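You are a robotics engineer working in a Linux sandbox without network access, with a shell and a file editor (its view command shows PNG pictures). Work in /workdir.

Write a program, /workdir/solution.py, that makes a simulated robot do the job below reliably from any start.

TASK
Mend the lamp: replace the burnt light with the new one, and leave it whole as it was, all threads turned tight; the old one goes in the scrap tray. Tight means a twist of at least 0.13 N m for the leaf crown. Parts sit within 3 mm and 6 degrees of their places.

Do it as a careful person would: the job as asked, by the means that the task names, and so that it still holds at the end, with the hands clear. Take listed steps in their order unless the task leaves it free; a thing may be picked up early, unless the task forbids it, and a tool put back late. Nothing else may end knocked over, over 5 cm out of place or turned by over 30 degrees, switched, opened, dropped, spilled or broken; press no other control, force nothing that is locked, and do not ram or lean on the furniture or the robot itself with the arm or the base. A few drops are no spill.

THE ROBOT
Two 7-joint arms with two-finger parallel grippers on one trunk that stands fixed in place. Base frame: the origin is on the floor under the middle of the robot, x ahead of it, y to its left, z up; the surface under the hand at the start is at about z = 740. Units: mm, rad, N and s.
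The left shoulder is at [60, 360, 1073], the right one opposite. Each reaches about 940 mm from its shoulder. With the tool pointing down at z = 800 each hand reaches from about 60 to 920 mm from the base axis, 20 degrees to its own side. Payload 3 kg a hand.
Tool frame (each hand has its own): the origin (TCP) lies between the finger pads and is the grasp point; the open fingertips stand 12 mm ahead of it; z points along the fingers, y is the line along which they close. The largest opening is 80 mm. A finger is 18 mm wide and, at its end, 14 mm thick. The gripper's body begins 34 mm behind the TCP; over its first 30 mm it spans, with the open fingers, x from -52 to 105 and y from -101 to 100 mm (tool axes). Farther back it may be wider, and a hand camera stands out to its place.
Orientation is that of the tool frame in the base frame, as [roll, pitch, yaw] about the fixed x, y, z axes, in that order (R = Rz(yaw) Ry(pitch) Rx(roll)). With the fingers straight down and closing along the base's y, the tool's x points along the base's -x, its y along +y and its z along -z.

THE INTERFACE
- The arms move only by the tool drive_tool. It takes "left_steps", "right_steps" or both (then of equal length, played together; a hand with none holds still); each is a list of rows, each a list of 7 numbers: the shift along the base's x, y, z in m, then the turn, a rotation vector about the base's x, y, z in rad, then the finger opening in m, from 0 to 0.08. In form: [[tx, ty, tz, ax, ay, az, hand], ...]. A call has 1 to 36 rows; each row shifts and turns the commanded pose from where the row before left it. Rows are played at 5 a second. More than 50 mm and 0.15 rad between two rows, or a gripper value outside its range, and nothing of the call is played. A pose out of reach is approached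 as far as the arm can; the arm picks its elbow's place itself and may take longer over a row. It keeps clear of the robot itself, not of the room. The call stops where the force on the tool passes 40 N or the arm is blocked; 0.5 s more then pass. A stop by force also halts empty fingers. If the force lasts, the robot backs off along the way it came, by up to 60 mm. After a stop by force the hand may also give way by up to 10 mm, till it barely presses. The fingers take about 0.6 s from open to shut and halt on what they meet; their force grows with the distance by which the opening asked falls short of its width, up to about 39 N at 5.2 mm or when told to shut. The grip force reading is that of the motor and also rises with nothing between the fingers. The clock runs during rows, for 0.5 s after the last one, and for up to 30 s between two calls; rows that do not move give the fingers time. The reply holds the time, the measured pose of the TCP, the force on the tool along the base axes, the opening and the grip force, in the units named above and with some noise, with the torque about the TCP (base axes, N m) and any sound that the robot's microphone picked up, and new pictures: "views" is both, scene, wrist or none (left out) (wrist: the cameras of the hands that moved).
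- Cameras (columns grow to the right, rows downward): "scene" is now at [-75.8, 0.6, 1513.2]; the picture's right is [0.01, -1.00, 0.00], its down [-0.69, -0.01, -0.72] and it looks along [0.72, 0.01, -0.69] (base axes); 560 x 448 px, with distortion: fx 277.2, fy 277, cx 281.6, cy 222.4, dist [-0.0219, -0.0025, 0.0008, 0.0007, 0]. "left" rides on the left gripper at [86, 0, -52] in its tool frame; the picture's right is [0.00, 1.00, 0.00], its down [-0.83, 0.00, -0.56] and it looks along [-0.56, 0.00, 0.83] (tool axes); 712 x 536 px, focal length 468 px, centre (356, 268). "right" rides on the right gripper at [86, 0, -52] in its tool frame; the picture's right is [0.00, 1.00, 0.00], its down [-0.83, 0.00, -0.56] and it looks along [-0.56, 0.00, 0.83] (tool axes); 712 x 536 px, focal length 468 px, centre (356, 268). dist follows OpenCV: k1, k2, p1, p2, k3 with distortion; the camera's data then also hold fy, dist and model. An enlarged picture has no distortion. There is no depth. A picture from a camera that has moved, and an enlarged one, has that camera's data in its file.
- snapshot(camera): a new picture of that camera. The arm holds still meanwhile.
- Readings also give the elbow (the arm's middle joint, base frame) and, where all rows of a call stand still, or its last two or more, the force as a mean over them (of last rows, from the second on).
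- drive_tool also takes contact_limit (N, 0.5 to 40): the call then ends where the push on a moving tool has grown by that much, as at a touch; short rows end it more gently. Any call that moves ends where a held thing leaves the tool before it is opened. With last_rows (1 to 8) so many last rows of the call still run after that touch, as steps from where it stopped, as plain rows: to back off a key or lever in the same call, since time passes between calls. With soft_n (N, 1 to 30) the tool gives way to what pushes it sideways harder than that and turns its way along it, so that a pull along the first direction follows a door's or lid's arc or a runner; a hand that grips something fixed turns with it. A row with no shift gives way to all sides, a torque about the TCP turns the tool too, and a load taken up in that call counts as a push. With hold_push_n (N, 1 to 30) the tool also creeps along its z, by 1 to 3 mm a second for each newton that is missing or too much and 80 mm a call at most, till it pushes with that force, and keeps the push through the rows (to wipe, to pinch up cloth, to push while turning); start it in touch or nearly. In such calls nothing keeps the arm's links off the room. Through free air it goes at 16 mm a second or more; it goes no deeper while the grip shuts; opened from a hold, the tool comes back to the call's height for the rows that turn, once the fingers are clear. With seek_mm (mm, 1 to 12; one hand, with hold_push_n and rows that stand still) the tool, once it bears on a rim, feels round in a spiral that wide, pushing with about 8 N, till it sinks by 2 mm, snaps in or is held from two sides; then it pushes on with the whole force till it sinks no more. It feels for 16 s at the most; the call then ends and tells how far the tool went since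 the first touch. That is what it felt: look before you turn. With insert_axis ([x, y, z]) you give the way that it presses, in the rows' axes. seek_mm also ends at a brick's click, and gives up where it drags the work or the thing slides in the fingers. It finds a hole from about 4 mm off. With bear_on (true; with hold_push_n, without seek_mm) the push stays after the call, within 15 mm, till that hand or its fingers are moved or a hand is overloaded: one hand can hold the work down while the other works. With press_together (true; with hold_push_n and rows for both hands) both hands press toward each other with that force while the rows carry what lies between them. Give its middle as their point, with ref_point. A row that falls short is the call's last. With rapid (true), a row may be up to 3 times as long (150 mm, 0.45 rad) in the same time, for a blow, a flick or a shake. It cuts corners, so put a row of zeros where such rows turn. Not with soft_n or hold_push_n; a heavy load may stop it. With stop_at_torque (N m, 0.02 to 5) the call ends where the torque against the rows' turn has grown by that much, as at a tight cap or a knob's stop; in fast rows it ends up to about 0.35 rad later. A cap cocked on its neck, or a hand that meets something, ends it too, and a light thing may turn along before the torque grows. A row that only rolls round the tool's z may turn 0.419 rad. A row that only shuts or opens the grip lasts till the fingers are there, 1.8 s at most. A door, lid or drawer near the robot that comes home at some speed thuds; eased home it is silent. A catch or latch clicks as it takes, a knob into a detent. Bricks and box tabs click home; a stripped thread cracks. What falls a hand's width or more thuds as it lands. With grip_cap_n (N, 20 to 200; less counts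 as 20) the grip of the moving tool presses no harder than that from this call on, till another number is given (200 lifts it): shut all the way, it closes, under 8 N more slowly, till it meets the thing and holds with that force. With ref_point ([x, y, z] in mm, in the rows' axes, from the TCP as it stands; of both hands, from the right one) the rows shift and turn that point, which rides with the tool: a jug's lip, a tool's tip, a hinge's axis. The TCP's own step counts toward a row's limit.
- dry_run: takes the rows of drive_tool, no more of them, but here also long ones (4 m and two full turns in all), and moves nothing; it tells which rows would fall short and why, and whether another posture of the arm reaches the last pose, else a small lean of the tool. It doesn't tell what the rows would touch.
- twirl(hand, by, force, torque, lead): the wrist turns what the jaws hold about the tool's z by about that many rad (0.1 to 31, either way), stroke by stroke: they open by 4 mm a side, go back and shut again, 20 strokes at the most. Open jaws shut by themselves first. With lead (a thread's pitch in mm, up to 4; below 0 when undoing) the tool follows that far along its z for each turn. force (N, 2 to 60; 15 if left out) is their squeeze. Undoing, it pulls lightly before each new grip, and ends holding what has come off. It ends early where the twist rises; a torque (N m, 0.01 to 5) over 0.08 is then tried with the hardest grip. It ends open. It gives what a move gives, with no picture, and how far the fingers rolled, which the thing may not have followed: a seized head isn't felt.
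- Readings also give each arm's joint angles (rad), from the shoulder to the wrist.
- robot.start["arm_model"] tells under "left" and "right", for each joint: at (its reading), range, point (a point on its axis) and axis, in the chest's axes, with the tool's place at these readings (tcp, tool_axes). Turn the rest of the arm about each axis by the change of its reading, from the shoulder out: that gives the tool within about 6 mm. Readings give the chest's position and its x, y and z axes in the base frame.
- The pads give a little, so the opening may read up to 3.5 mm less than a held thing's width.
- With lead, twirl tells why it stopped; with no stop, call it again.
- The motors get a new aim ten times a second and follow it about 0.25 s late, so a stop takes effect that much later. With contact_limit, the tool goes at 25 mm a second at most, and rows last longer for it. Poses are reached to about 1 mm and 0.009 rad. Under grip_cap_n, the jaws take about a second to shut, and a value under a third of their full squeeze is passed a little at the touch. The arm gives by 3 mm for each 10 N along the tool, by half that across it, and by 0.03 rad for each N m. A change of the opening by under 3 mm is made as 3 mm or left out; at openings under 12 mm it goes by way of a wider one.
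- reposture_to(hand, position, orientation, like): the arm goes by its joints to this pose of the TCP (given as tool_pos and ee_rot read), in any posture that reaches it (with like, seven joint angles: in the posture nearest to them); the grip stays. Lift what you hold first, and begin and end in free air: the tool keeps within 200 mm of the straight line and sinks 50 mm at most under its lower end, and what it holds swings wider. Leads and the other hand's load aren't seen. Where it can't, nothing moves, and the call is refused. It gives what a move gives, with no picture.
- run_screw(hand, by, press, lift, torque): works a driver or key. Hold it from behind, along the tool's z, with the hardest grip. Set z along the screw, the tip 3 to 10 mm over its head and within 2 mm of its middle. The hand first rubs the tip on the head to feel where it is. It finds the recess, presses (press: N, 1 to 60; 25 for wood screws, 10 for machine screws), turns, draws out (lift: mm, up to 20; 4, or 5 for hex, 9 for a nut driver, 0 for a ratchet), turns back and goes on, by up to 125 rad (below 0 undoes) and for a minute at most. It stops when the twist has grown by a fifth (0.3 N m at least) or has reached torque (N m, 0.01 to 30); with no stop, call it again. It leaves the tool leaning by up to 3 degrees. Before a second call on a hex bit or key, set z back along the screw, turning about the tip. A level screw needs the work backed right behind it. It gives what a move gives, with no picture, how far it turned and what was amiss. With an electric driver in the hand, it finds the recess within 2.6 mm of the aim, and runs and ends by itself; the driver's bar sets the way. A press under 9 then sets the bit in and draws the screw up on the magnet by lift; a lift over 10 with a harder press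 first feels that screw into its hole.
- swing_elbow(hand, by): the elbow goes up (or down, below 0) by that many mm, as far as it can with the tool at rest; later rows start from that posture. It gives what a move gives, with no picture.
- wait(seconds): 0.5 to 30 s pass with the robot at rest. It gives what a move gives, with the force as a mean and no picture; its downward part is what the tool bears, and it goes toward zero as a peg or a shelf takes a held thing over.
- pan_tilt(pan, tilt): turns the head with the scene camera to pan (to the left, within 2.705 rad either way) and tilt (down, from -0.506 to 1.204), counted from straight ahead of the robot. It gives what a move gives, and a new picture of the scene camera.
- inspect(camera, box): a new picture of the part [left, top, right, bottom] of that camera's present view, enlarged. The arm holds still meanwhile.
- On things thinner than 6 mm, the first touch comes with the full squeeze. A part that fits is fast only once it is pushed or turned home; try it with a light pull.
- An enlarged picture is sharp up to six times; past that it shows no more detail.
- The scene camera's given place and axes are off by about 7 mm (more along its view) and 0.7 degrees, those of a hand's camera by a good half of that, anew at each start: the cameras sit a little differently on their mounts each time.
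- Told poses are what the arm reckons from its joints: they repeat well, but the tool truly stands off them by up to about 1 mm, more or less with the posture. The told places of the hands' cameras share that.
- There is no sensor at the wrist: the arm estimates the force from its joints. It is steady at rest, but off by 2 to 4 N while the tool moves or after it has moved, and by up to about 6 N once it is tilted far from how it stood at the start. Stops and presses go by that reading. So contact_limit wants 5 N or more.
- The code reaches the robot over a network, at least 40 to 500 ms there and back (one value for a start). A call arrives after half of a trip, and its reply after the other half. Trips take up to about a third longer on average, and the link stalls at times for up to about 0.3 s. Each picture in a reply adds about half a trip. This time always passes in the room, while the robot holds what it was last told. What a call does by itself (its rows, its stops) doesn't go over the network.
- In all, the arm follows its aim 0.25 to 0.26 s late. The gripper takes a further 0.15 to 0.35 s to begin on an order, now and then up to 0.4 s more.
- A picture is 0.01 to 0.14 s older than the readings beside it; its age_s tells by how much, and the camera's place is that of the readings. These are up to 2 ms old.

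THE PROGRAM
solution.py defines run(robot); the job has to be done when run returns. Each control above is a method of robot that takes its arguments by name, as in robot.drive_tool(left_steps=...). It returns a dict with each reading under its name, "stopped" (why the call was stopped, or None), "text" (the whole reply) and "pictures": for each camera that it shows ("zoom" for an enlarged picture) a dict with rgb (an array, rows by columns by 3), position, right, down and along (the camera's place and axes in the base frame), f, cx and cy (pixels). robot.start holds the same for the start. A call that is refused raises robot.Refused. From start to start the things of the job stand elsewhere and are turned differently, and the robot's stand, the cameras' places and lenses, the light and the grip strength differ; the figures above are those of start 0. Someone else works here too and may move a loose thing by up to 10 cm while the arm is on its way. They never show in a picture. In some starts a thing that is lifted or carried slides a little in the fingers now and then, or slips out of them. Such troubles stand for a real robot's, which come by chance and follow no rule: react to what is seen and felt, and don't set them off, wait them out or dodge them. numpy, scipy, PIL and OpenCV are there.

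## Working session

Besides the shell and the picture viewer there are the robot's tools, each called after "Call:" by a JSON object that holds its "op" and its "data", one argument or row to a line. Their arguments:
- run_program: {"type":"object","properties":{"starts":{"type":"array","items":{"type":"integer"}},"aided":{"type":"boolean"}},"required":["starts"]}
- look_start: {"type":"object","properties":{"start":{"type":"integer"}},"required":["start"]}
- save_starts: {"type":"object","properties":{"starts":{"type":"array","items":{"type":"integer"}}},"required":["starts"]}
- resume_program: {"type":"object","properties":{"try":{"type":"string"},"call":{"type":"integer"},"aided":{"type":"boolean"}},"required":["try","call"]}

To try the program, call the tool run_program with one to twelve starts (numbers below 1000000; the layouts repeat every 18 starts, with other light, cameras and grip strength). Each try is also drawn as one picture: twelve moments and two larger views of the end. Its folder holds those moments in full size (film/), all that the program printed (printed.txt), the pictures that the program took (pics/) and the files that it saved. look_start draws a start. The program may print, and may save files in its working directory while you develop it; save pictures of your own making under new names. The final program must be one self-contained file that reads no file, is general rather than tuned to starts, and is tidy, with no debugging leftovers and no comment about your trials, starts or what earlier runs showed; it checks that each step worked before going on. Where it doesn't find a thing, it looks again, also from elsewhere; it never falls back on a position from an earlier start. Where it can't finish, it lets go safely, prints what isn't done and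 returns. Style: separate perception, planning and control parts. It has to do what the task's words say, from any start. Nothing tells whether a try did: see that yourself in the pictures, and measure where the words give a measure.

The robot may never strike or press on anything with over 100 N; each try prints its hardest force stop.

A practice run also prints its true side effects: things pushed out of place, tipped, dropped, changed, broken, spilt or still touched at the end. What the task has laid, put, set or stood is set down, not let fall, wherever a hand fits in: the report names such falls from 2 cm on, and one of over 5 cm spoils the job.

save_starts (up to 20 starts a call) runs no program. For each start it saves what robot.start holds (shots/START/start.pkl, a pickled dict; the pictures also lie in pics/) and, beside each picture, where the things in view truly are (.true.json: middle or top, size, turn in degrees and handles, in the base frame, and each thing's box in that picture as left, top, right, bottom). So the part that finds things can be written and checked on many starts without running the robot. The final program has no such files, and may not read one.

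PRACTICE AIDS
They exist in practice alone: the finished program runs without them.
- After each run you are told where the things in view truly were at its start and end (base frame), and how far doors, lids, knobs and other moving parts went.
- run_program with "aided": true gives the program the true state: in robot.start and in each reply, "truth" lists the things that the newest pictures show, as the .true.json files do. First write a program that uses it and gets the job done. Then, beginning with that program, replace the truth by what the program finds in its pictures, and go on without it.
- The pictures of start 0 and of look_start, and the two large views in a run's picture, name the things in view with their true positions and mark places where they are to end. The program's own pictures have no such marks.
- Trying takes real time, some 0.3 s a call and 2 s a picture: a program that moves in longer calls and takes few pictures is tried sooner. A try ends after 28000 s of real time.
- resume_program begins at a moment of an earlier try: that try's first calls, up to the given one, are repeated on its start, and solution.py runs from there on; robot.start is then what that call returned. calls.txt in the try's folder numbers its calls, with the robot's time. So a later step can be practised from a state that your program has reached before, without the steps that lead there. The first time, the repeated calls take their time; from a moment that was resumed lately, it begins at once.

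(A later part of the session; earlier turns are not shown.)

View /workdir/pics/m.png

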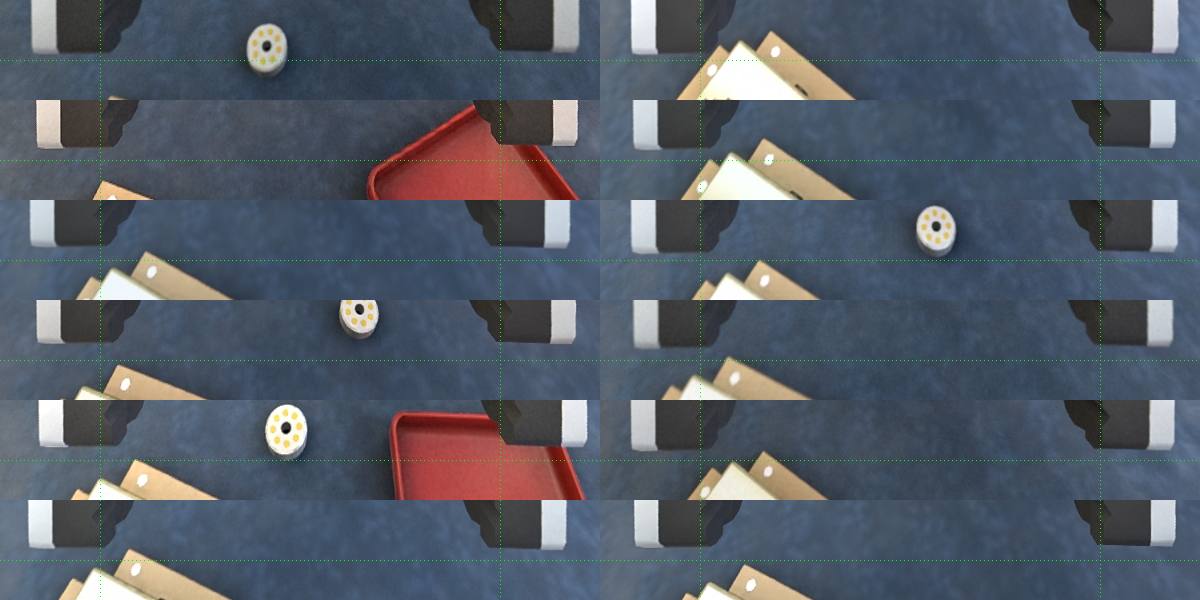

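```bash
cd /workdir && ls && ls dev src runs && cat dev/a2.py
```

```text
dev
pics
runs
shots
solution.py
src
start0
dev:
a1.py
a2.py
e1.py
e2.py
e3.py
e4.py
e5.py
mont.py
mounts.pkl
show.py
slides.py
t_cal.py
v5.py
xlib.py

runs:
002_start1
003_start2
004_start2
005_start2
006_start2
007_start3
008_start0
008_start11
008_start6
008_start7
009_start0
009_start1
009_start10
009_start11
009_start2
009_start3
009_start4
009_start5
009_start6
009_start7
009_start8
009_start9

src:
p0_head.py
p2_view.py
import numpy as np, cv2, pickle, time
from scipy.spatial.transform import Rotation as Rot
def aim(az,lean):
    return (Rot.from_euler('z',az)*Rot.from_euler('y',-lean)).as_matrix()@np.diag([1.,-1,-1])
TR={}; LOG=[]
_p=print; _f=open('log.txt','w')
def print(*a): _p(*a,file=_f,flush=True)
def note(r):
    for t in r.get('truth',[]) or []:
        if 'centre' in t: TR[t['name']]=t
def tr(*names):
    for k,t in TR.items():
        if not names or any(n in k for n in names): print('   T',k,t['centre'],t['yaw'],t['tilt'],t['foot_top_z'])
SKIP=('tool_pos','ee_rot','wrist_force','moment','finger_gap','grip_force','joint angles','elbow','chest','head pan','clock','joints allow','mean force')
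LEAN=0.64
class Arm:
    def __init__(s,robot,side):
        s.robot,s.side=robot,side; s.r=robot.start; note(s.r)
        s.sg=1 if side=='left' else -1
        s.sh=np.array([60,360*s.sg]); s.hand=0.08; s.az=np.pi*s.sg
    def radial(s,p): return np.arctan2(p[1]-s.sh[1],p[0]-s.sh[0])
    def dist(s,p): return np.hypot(p[1]-s.sh[1],p[0]-s.sh[0])
    @property
    def p(s): return np.array(s.r[s.side+'_tool_pos'])
    @property
    def R(s): return Rot.from_euler('xyz',s.r[s.side+'_ee_rot']).as_matrix()
    @property
    def gap(s): return s.r[s.side+'_finger_gap']
    @property
    def q(s):
        R=s.R; az=np.arctan2(R[0,1],-R[1,1]); ref=s.radial(s.p)+s.sg*(np.pi+s.r[s.side+'_joint angles'][6])
        az+=2*np.pi*np.round((ref-az)/2/np.pi)
        return np.array([*s.p,az,np.arctan2(R[2,0],-R[2,2])])
    def upd(s,r,tag=''):
        s.r=r; note(r); S=s.side
        extra=[l[:130] for l in r['text'].split('\n') if not any(k in l.split(':')[0] for k in SKIP)]
        print(f"{r['clock']:.1f} {S[0]} {tag}",np.round(s.q,3).tolist(),'F',r[S+'_wrist_force'],'M',r[S+'_moment'],'gap',r[S+'_finger_gap'],r[S+'_grip_force'],extra or '')
        return r
    def drive(s,rows,tag='',**kw):
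        while rows:
            r=s.upd(s.robot.drive_tool(**{s.side+'_steps':rows[:36]},**kw),tag); rows=rows[36:]
            if r['stopped']: break
        return r
    def go(s,*qs,step=45,hand=None,tag='go',**kw):
        if hand is not None: s.hand=hand/1000
        rows=[]; q0=s.q; R0=s.R
        for q in qs:
            d=np.array(q,float)-q0
            n=int(max(1,np.ceil(np.linalg.norm(d[:3])/step),np.ceil(np.hypot(*d[3:])/0.135)))
            for i in range(n):
                R1=aim(*(q0+d*(i+1)/n)[3:]); w=Rot.from_matrix(R1@R0.T).as_rotvec(); R0=R1
                rows.append([*map(float,d[:3]/n/1000),*map(float,w),float(s.hand)])
            q0=q0+d
        return s.drive(rows,tag,**kw)
    def shift(s,d,step=45,tag='shift',**kw):
        d=np.array(d,float); n=int(max(1,np.ceil(np.linalg.norm(d)/step)))
        return s.drive([[*map(float,d/n/1000),0,0,0,s.hand]]*n,tag,**kw)
    def settle(s,p):
        for i in range(4):
            e=np.array(p[:3])-s.p
            if np.hypot(*e[:2])<0.5: break
            s.shift(e*0.8,tag='settle')
    def grip(s,w,n=1,**kw):
        s.hand=w/1000
        return s.drive([[0]*6+[s.hand]]*n,'grip',**kw)
    def snap(s,tag):
        r=s.robot.snapshot(camera=s.side); note(r); s.keep(tag,r['pictures'][s.side],r.get('truth'))
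    def keep(s,tag,pic,truth):
        pic=dict(pic); pic['rgb']=cv2.imencode('.png',pic['rgb'])[1]
        LOG.append(dict(tag=tag,side=s.side,pic=pic,p=s.p,R=s.R,gap=s.gap,truth=truth))
def up(q,dz): return np.array(q,float)+[0,0,dz,0,0]
def at(q,z): q=np.array(q,float); q[2]=z; return q
def gq(xy,z,az,lean,back=0): return np.array([xy[0]-back*np.cos(az),xy[1]-back*np.sin(az),z,az,lean])
#        seat z, grip height, width, back
P={'brass collar':(835,18,42,1),'citrine shade':(768,58,54,2),'frosted diffuser':(768,59,34,3),'burnt light':(768,17,28,3),'new light':(768,17,28,3),'leaf crown':(849,17,27,0)}
def pick(A,name,xy,z0,az,lean,clear):
    _,h,w,back=P[name]
    for k in range(3):
        q=gq(xy,z0+h,az,lean,back); hov=max(q[2]+50,880 if z0>745 else 0)
        A.go(at(A.q,max(A.p[2],930)),at(q,930),at(q,hov),hand=min(80,w+24)); A.snap('hover '+name); tr(name)
        if z0>745 or np.hypot(*(np.array(TR[name]['centre'][:2])-xy))<1.5: break
        xy=np.array(TR[name]['centre'][:2]); print('MOVED',name)
    A.go(q,step=5,contact_limit=7); A.settle(q); A.snap('open '+name)
    A.grip(0); A.snap('shut '+name); tr(name); off=A.q-gq(xy,0,0,0); off[2]-=z0
    A.shift([0,0,clear-z0],step=8); A.snap('lifted '+name); tr(name)
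    return off
def park(A,name,xy,z0,off):
    q=off+[*xy,z0,0,0]
    A.go(at(q,A.p[2]),up(q,10)); A.snap('carried '+name); tr(name); A.settle(up(q,10))
    A.shift([0,0,-13],step=1.5,contact_limit=5,tag='touch'); xy=A.p[:2]-off[:2]
    A.grip(min(80,P[name][2]+16)); A.shift([0,0,50]); A.snap('parked '+name); tr(name)
    return xy
def seat(A,name,xy,off,depth=None):
    q=off+[*xy,P[name][0],0,0]; top=off+[*xy,868,0,0]
    A.go(at(A.q,top[2]+6),up(top,6),top); A.settle(top); A.snap('over '+name); tr(name)
    A.shift([0,0,-18],step=2,contact_limit=6,tag='enter')
    if name=='leaf crown': return
    A.shift([0,0,q[2]-3-A.p[2]],step=3,contact_limit=6,tag='seat'); A.snap('down '+name); tr(name)
    if name=='new light':
        for i in range(9):
            r=A.drive([[0,0,-0.001,0,0,0,0]]+[[0]*7]*2,'push')
            if 'click' in r['text'] or r['left_wrist_force'][2]>28: break
        A.snap('pushed '+name); tr(name); A.go(q)
    A.grip(min(80,P[name][2]+16)); A.go(at(A.q,max(880,A.p[2]+50)),step=15); A.snap('seated '+name); tr(name)
def strokes(A,n,sign,q,span=4.8):
    m=12; lead=1.0
    for i in range(n):
        turn=[[0,0,sign*lead*span/m/2/np.pi/1000,0,0,sign*span/m,0.0]]*m
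        r=A.drive([[0]*7]+turn,'stroke',**({'stop_at_torque':0.25} if sign<0 else {}))
        A.hand=0.04
        if r['stopped']: return
        A.drive([[0]*6+[0.04]]+[[0,0,0,0,0,-sign*span/m,0.04]]*m,'back')
def margins(A,q):
    R=aim(*q[3:]); v=np.array(q[:3])-207*R[:,2]-[*A.sh,1073]; t=R.T@v
    reach=719.4-np.hypot(t[2],np.hypot(t[0],t[1])-88)
    ang=A.sg*np.arctan2(t[1],t[0]); rel=A.sg*(q[3]-A.radial(q)); ang+=2*np.pi*np.round((rel-ang)/2/np.pi)
    return reach,min(ang+0.51,5.22-ang)
def unwrap(A,q):
    return max(([*q[:3],q[3]+k*2*np.pi,q[4]] for k in (-2,-1,0,1,2)),key=lambda q:margins(A,q)[1])
def plan_pair(L,R,c):
    best=None
    for az in np.arange(-2.4,-0.6,0.05):
        ql=unwrap(L,gq(c,785,az,0.72,3)); rl,jl=margins(L,ql)
        for b in (-0.25,-0.12,0,0.12,0.25):
            for side in (-1,1):
                a2=az+np.pi+b; qr=gq(c,782,a2,0.8,32); qr[:2]+=side*47*np.array([-np.sin(a2),np.cos(a2)])
                if b*side>0: continue
                qr=unwrap(R,qr); rr,jr=margins(R,qr)
                sc=min(rl/30,rr/30,jl/0.2,jr/0.2,1)-0.5*abs(b)
                if best is None or sc>best[0]: best=(sc,np.array(ql),np.array(qr),rl,rr,jl,jr,b,side)
    print('pair',best); return best[1:3]
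def pull_light(L,R,c):
    name='burnt light'; ql,qr=plan_pair(L,R,c)
    L.go(at(L.q,930),at(ql,930),at(ql,880),hand=50); L.snap('hover '+name)
    L.go(ql,step=5,contact_limit=7); L.settle(ql); L.snap('open '+name)
    out=qr+[-90*np.cos(qr[3]),-90*np.sin(qr[3]),60,0,0]
    R.go([430,-430,1080,*qr[3:]],at(out,960),out,hand=80); R.go(up(qr,8),step=10); R.snap('holder'); L.snap('holder')
    R.shift([0,0,-14],step=1.5,contact_limit=5)
    R.drive([[0]*6+[0.08]]*8,'bear',hold_push_n=25,bear_on=True)
    L.grip(0); L.snap('shut '+name); tr(name,'foot'); off=L.q-gq(c,0,0,0); off[2]-=768
    for i in range(12):
        r=L.drive([[0,0,0.001,0,0,0,0]]+[[0]*7]*2,'pull'); print('     holder',r['right_tool_pos'],r['right_wrist_force'])
        if 'pop' in r['text']: break
    L.snap('pulled '+name); tr(name,'foot')
    L.shift([0,0,15],step=5)
    R.go(up(qr,10),out,step=20); R.go(at(out,960),[430,-430,1080,*qr[3:]])
    L.shift([0,0,887-L.p[2]],step=8); L.snap('lifted '+name); tr(name,'foot')
    return off
def job(robot):
    L=Arm(robot,'left'); R=Arm(robot,'right')
    for A in (L,R): A.keep('start',robot.start['pictures'][A.side],robot.start['truth'])
    c=np.array(TR['leaf crown']['centre'][:2]); rad=L.radial(c)
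    R.go([430,-430,1080,-np.pi,0])
    b=c-90*np.array([np.cos(rad),np.sin(rad)])
    L.go([*b,1000,rad+np.pi,0]); L.snap('cal')
    for k in range(2):
        L.drive([[0,0,0,0,0,-np.pi/8,0.08]]*4); L.snap('cal')
    L.go([*(b+[0,110]),980,rad,LEAN]); L.snap('cal')
    L.go([*(b+[20,-110]),980,rad,LEAN]); L.snap('cal')
    az0=rad-0.2
    q=gq(c,866,az0,0)
    L.go(at(q,960),at(q,920),hand=50); L.snap('hover leaf crown'); L.go(q,step=10); L.settle(q); L.snap('open leaf crown')
    strokes(L,6,1,q); L.snap('loose leaf crown'); tr('crown')
    L.upd(robot.twirl(hand='left',by=-20,force=30,lead=-1.0),'twirl'); L.grip(0); L.snap('off leaf crown'); tr('crown')
    off=L.q-gq(c,0,0,0); off[2]-=TR['leaf crown']['foot_top_z'][0]; off[:2]=0
    L.shift([0,0,15],step=5); L.snap('lifted leaf crown')
    u=np.array([np.cos(rad),np.sin(rad)]); v=np.array([-u[1],u[0]])
    spot={'leaf crown':c-170*u+60*v,'brass collar':c-130*u+190*v,'citrine shade':c-10*u+170*v,'frosted diffuser':c-60*u+310*v}
    off[3:]=rad+np.pi,0
    spot['leaf crown']=park(L,'leaf crown',spot['leaf crown'],740,off)
    for name in ['brass collar','citrine shade','frosted diffuser']:
        off=pick(L,name,c,P[name][0],rad,LEAN,870)
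        spot[name]=park(L,name,spot[name],740,off)
    off=pull_light(L,R,c)
    t=np.array(TR['scrap tray']['centre'][:2]); t=L.sh+(t-L.sh)*min(1,885/L.dist(t)); off[3]=L.radial(t)
    L.go(off+[*t,870,0,0]); L.snap('tray'); tr('tray')
    t=np.array(TR['scrap tray']['centre'][:2]); t=L.sh+(t-L.sh)*min(1,885/L.dist(t))
    park(L,'burnt light',t,744,off)
    spot['new light']=np.array(TR['new light']['centre'][:2])
    for name in ['new light','frosted diffuser','citrine shade','brass collar']:
        off=pick(L,name,spot[name],740,rad,LEAN,790)
        seat(L,name,c,off)
    off=pick(L,'leaf crown',spot['leaf crown'],740,rad+4.7,0,790)
    seat(L,'leaf crown',c,off); L.snap('down leaf crown'); tr('crown')
    strokes(L,5,-1,q); L.snap('screwed leaf crown'); tr('crown')
    L.upd(robot.twirl(hand='left',by=25,force=30,lead=1.0,torque=0.2),'twirl'); L.snap('tight leaf crown'); tr()
    L.hand=0.06; L.shift([0,0,70]); L.snap('end')
def run(robot):
    try: job(robot)
    finally: pickle.dump(LOG,open('log.pkl','wb'))
```

```bash
cd /workdir && cat src/p0_head.py src/p2_view.py dev/t_cal.py dev/show.py dev/mont.py
```

```text
"""Mend the pineapple lamp: take it apart, swap the ring light, rebuild it and tighten the crown.

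The file has four parts: what is known of the things, perception (pictures to poses), planning
(poses to hand postures and paths) and control (the robot calls and the job itself).
Lengths are in mm, angles in rad, forces in N, all in the base frame unless said otherwise.
"""
import itertools
from dataclasses import dataclass, field, replace

import cv2
import numpy as np
from scipy.optimize import least_squares
from scipy.spatial.transform import Rotation

UP = np.array([0.0, 0.0, 1.0])
TABLE_Z = 740.0


# ======================================================================================
# Perception
# ======================================================================================

class View:
    """A picture with its camera: where points of the room fall in it, and the other way round."""

    def __init__(self, picture, mount=np.zeros(6), balance=np.ones(3)):
        self.picture, self.balance = picture, balance
        self.rgb = picture["rgb"]
        told = np.array([picture["right"], picture["down"], picture["along"]], float)
        self.position = np.asarray(picture["position"], float) + mount[:3] @ told
        self.axes = Rotation.from_rotvec(mount[3:]).as_matrix() @ told
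        self.focal = np.array([picture["f"], picture.get("fy", picture["f"])], float)
        self.centre = np.array([picture["cx"], picture["cy"]], float) - 0.5
        self.radial = np.asarray(picture.get("dist", (0, 0)), float)[:2]
        self.size = np.array(self.rgb.shape[1::-1])

    def depth(self, points):
        return (points - self.position) @ self.axes[2]

    def project(self, points):
        local = (points - self.position) @ self.axes.T
        flat = local[..., :2] / np.maximum(local[..., 2:], 1.0)
        if self.radial.any():
            square = np.minimum((flat ** 2).sum(-1, keepdims=True), 3.0)
            flat = flat * (1 + self.radial[0] * square + self.radial[1] * square ** 2)
        return flat * self.focal + self.centre

    def rays(self, pixels):
        flat = bent = (np.asarray(pixels, float) - self.centre) / self.focal
        for _ in range(4 * bool(self.radial.any())):
            square = (flat ** 2).sum(-1, keepdims=True)
            flat = bent / (1 + self.radial[0] * square + self.radial[1] * square ** 2)
        return np.concatenate([flat, np.ones_like(flat[..., :1])], -1) @ self.axes

    def on_level(self, pixels, z):
        rays = self.rays(pixels)
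        return self.position + rays * ((z - self.position[2]) / np.minimum(rays[..., 2], -1e-3))[..., None]

    def inside(self, pixels, margin=0):
        return ((pixels >= margin) & (pixels <= self.size - 1 - margin)).all(-1)

    def colours(self, pixels):
        """White-balanced colours at a two-dimensional array of pixels."""
        return cv2.remap(self.rgb, pixels.astype(np.float32), None, cv2.INTER_LINEAR,
                         borderMode=cv2.BORDER_REPLICATE) * self.balance.astype(np.float32)


def level_grid(low, high, step, z):
    xs, ys = (np.arange(a, b, step) for a, b in zip(low, high))
    return np.stack([*np.meshgrid(xs, ys, indexing="ij"), np.full((len(xs), len(ys)), z)], -1)


def is_mat(colours):
    """The blue mat that covers the table."""
    red, green, blue = np.moveaxis(colours + 3.0, -1, 0)
    return (blue > 1.15 * red) & (blue > 1.05 * green) & (green > red)


def mat_texture(view, grid):
    """The mat's mottling laid flat on the grid, and where it is seen."""
    pixels = view.project(grid)
    colours = cv2.GaussianBlur(view.colours(pixels), (0, 0), 1.0)
    seen = (view.inside(pixels, 3) & is_mat(colours)).astype(np.uint8)
    seen = cv2.erode(cv2.morphologyEx(seen, cv2.MORPH_CLOSE, np.ones((5, 5))), np.ones((9, 9)))
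    light = np.log(colours.sum(-1) + 10)
    return light - cv2.GaussianBlur(light, (0, 0), 4.0), seen


def match_mat(views, half=18, reach=15):
    """Pixel pairs that show the same spot of the mat: (first view, second view, pixels, pixels)."""
    middles = np.array([view.on_level(view.centre, TABLE_Z)[:2] for view in views])
    low = middles.min(0) - 260
    grid = level_grid(low, middles.max(0) + 260, 1.0, TABLE_Z)
    maps = [mat_texture(view, grid) for view in views]
    whole = [cv2.erode(seen, np.ones((2 * half + 1,) * 2)) for _, seen in maps]
    wide, pairs = half + reach, []
    for a, b in itertools.combinations(range(len(views)), 2):
        spots = []
        for i, j in np.argwhere((whole[a] & whole[b])[wide:-wide:28, wide:-wide:28]) * 28 + wide:
            fit = cv2.matchTemplate(maps[b][0][i - wide:i + wide + 1, j - wide:j + wide + 1],
                                    maps[a][0][i - half:i + half + 1, j - half:j + half + 1], cv2.TM_CCOEFF_NORMED)
            u, v = np.unravel_index(fit.argmax(), fit.shape)
            if fit[u, v] > 0.6 and 0 < min(u, v) and max(u, v) < 2 * reach:
                spots.append([i, j, i + u - reach + peak_offset(*fit[u - 1:u + 2, v]),
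                              j + v - reach + peak_offset(*fit[u, v - 1:v + 2])])
        if len(spots) >= 4:
            spots = np.array(spots).reshape(-1, 2, 2) + low
            spots = np.concatenate([spots, np.full((len(spots), 2, 1), TABLE_Z)], -1)
            pairs.append((a, b, views[a].project(spots[:, 0]), views[b].project(spots[:, 1])))
    return pairs


def peak_offset(before, at, after):
    """Where a parabola through three even samples peaks, counted from the middle one."""
    return np.clip(0.5 * (after - before) / np.maximum(2 * at - before - after, 1e-9), -0.5, 0.5)


def calibrate_mount(pictures, balance):
    """How a hand camera truly sits on its mount (shift and turn), or None if the pictures don't tell.

    The same spots of the flat mat must come out at the same place from every posture of the hand.
    """
    pairs = match_mat([View(picture, balance=balance) for picture in pictures])
    if len({index for pair in pairs for index in pair[:2]}) < 4:
        return None

    def misses(unknown):
        views = [View(picture, unknown[:6]) for picture in pictures]

        def spot(view, pixels):
            near = view.on_level(pixels, TABLE_Z)[:, :2] - views[1].position[:2]
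            return view.on_level(pixels, TABLE_Z + unknown[6] + near @ unknown[7:])[:, :2]

        gaps = [(spot(views[a], first) - spot(views[b], second)).ravel() for a, b, first, second in pairs]
        return np.concatenate(gaps + [unknown * [0.05, 0.05, 0.05, 30, 30, 30, 1.0, 300, 300]])

    fit = least_squares(misses, np.zeros(9), loss="soft_l1", f_scale=0.4, x_scale=[1] * 3 + [0.003] * 3 + [1] + [0.003] * 2)
    calibrate_mount.info = (fit.x[6:], np.median(np.abs(fit.fun)), [(a, b, len(c)) for a, b, c, _ in pairs])
    return fit.x[:6] if np.median(np.abs(fit.fun)) < 0.6 else None
import sys,glob,time,pickle
sys.path.insert(0,'dev'); from show import load
exec(open('src/p0_head.py').read()+open('src/p2_view.py').read())
np.set_printoptions(suppress=True,precision=2,linewidth=200)
from mont import mont
ims=[];M={}
for f in sorted(glob.glob('runs/009*/log.pkl')):
    run=f.split('/')[1]; L=load(run)
    pics=[e['pic'] for e in L if e['side']=='left' and e['tag'] in('start','cal')]
    t=time.time(); m=calibrate_mount(pics,np.ones(3)); i=calibrate_mount.info
    e=[e for e in L if e['tag']=='cal'][-1]; v=View(e['pic'],m); M[run]=m
    c=np.concatenate([p['rgb'][::4,::4].reshape(-1,3) for p in pics]).astype(float)
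    print(run,m[:3],np.degrees(m[3:]),i[0]*[1,1000,1000],round(i[1],2),sum(k[2] for k in i[2]),'cam',e['R'].T@(v.position-e['p']),round(time.time()-t,1),np.median(c[is_mat(c)],0))
    g=np.stack(np.meshgrid([8.7],np.arange(-60,60,.2),np.arange(0,20,.2),indexing='ij'),-1)[0].transpose(1,0,2)
    im=v.colours(v.project(g@e['R'].T+e['p'])).astype(np.uint8)[...,::-1].copy()
    im[60,::4]=(0,255,0); im[::4,100]=(0,255,0); im[::4,500]=(0,255,0); ims.append(im)
mont(ims,'pics/m.png',2); pickle.dump(M,open('dev/mounts.pkl','wb'))
import sys,pickle,cv2,numpy as np
sys.path.insert(0,'/workdir/dev')
from mont import mont
def load(run):
    L=pickle.load(open(f'/workdir/runs/{run}/log.pkl','rb'))
    for e in L: e['pic']['rgb']=cv2.imdecode(e['pic']['rgb'],1)
    return L
if __name__=='__main__':
    ims=[]
    for run in sys.argv[1].split(','):
        for i,e in enumerate(load(run)):
            if any(k in e['tag'] for k in sys.argv[2].split(',')):
                im=np.ascontiguousarray(e['pic']['rgb'][...,::-1]); cv2.putText(im,f"{run} {i} {e['tag']}",(5,22),0,0.7,(0,255,255),2); ims.append(im)
    mont(ims,'/workdir/pics/m.png',int(sys.argv[3]),int(sys.argv[4]))
import sys, cv2, numpy as np
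def mont(files, out, cols=2, w=None, rot=False):
    ims=[cv2.imread(f) if isinstance(f,str) else f for f in files]
    if rot: ims=[im[::-1,::-1].copy() for im in ims]
    if w: ims=[cv2.resize(im,(w,int(im.shape[0]*w/im.shape[1])),interpolation=cv2.INTER_AREA) for im in ims]
    H=max(i.shape[0] for i in ims); W=max(i.shape[1] for i in ims)
    rows=(len(ims)+cols-1)//cols
    g=np.zeros((rows*H,cols*W,3),np.uint8)
    for k,im in enumerate(ims):
        im=np.ascontiguousarray(im)
        if isinstance(files[k],str):
            p=files[k].split('/')
            cv2.putText(im,(p[-3][:3]+' ' if len(p)>2 else '')+p[-1][:-4],(3,14),cv2.FONT_HERSHEY_SIMPLEX,0.45,(0,255,255),1)
        g[(k//cols)*H:(k//cols)*H+im.shape[0],(k%cols)*W:(k%cols)*W+im.shape[1]]=im
    cv2.imwrite(out,g)
if __name__=='__main__':
    a=sys.argv[1:]
    out,cols,w,rot=a[0],int(a[1]),int(a[2]),int(a[3])
    mont(a[4:],out,cols,w or None,rot)
```

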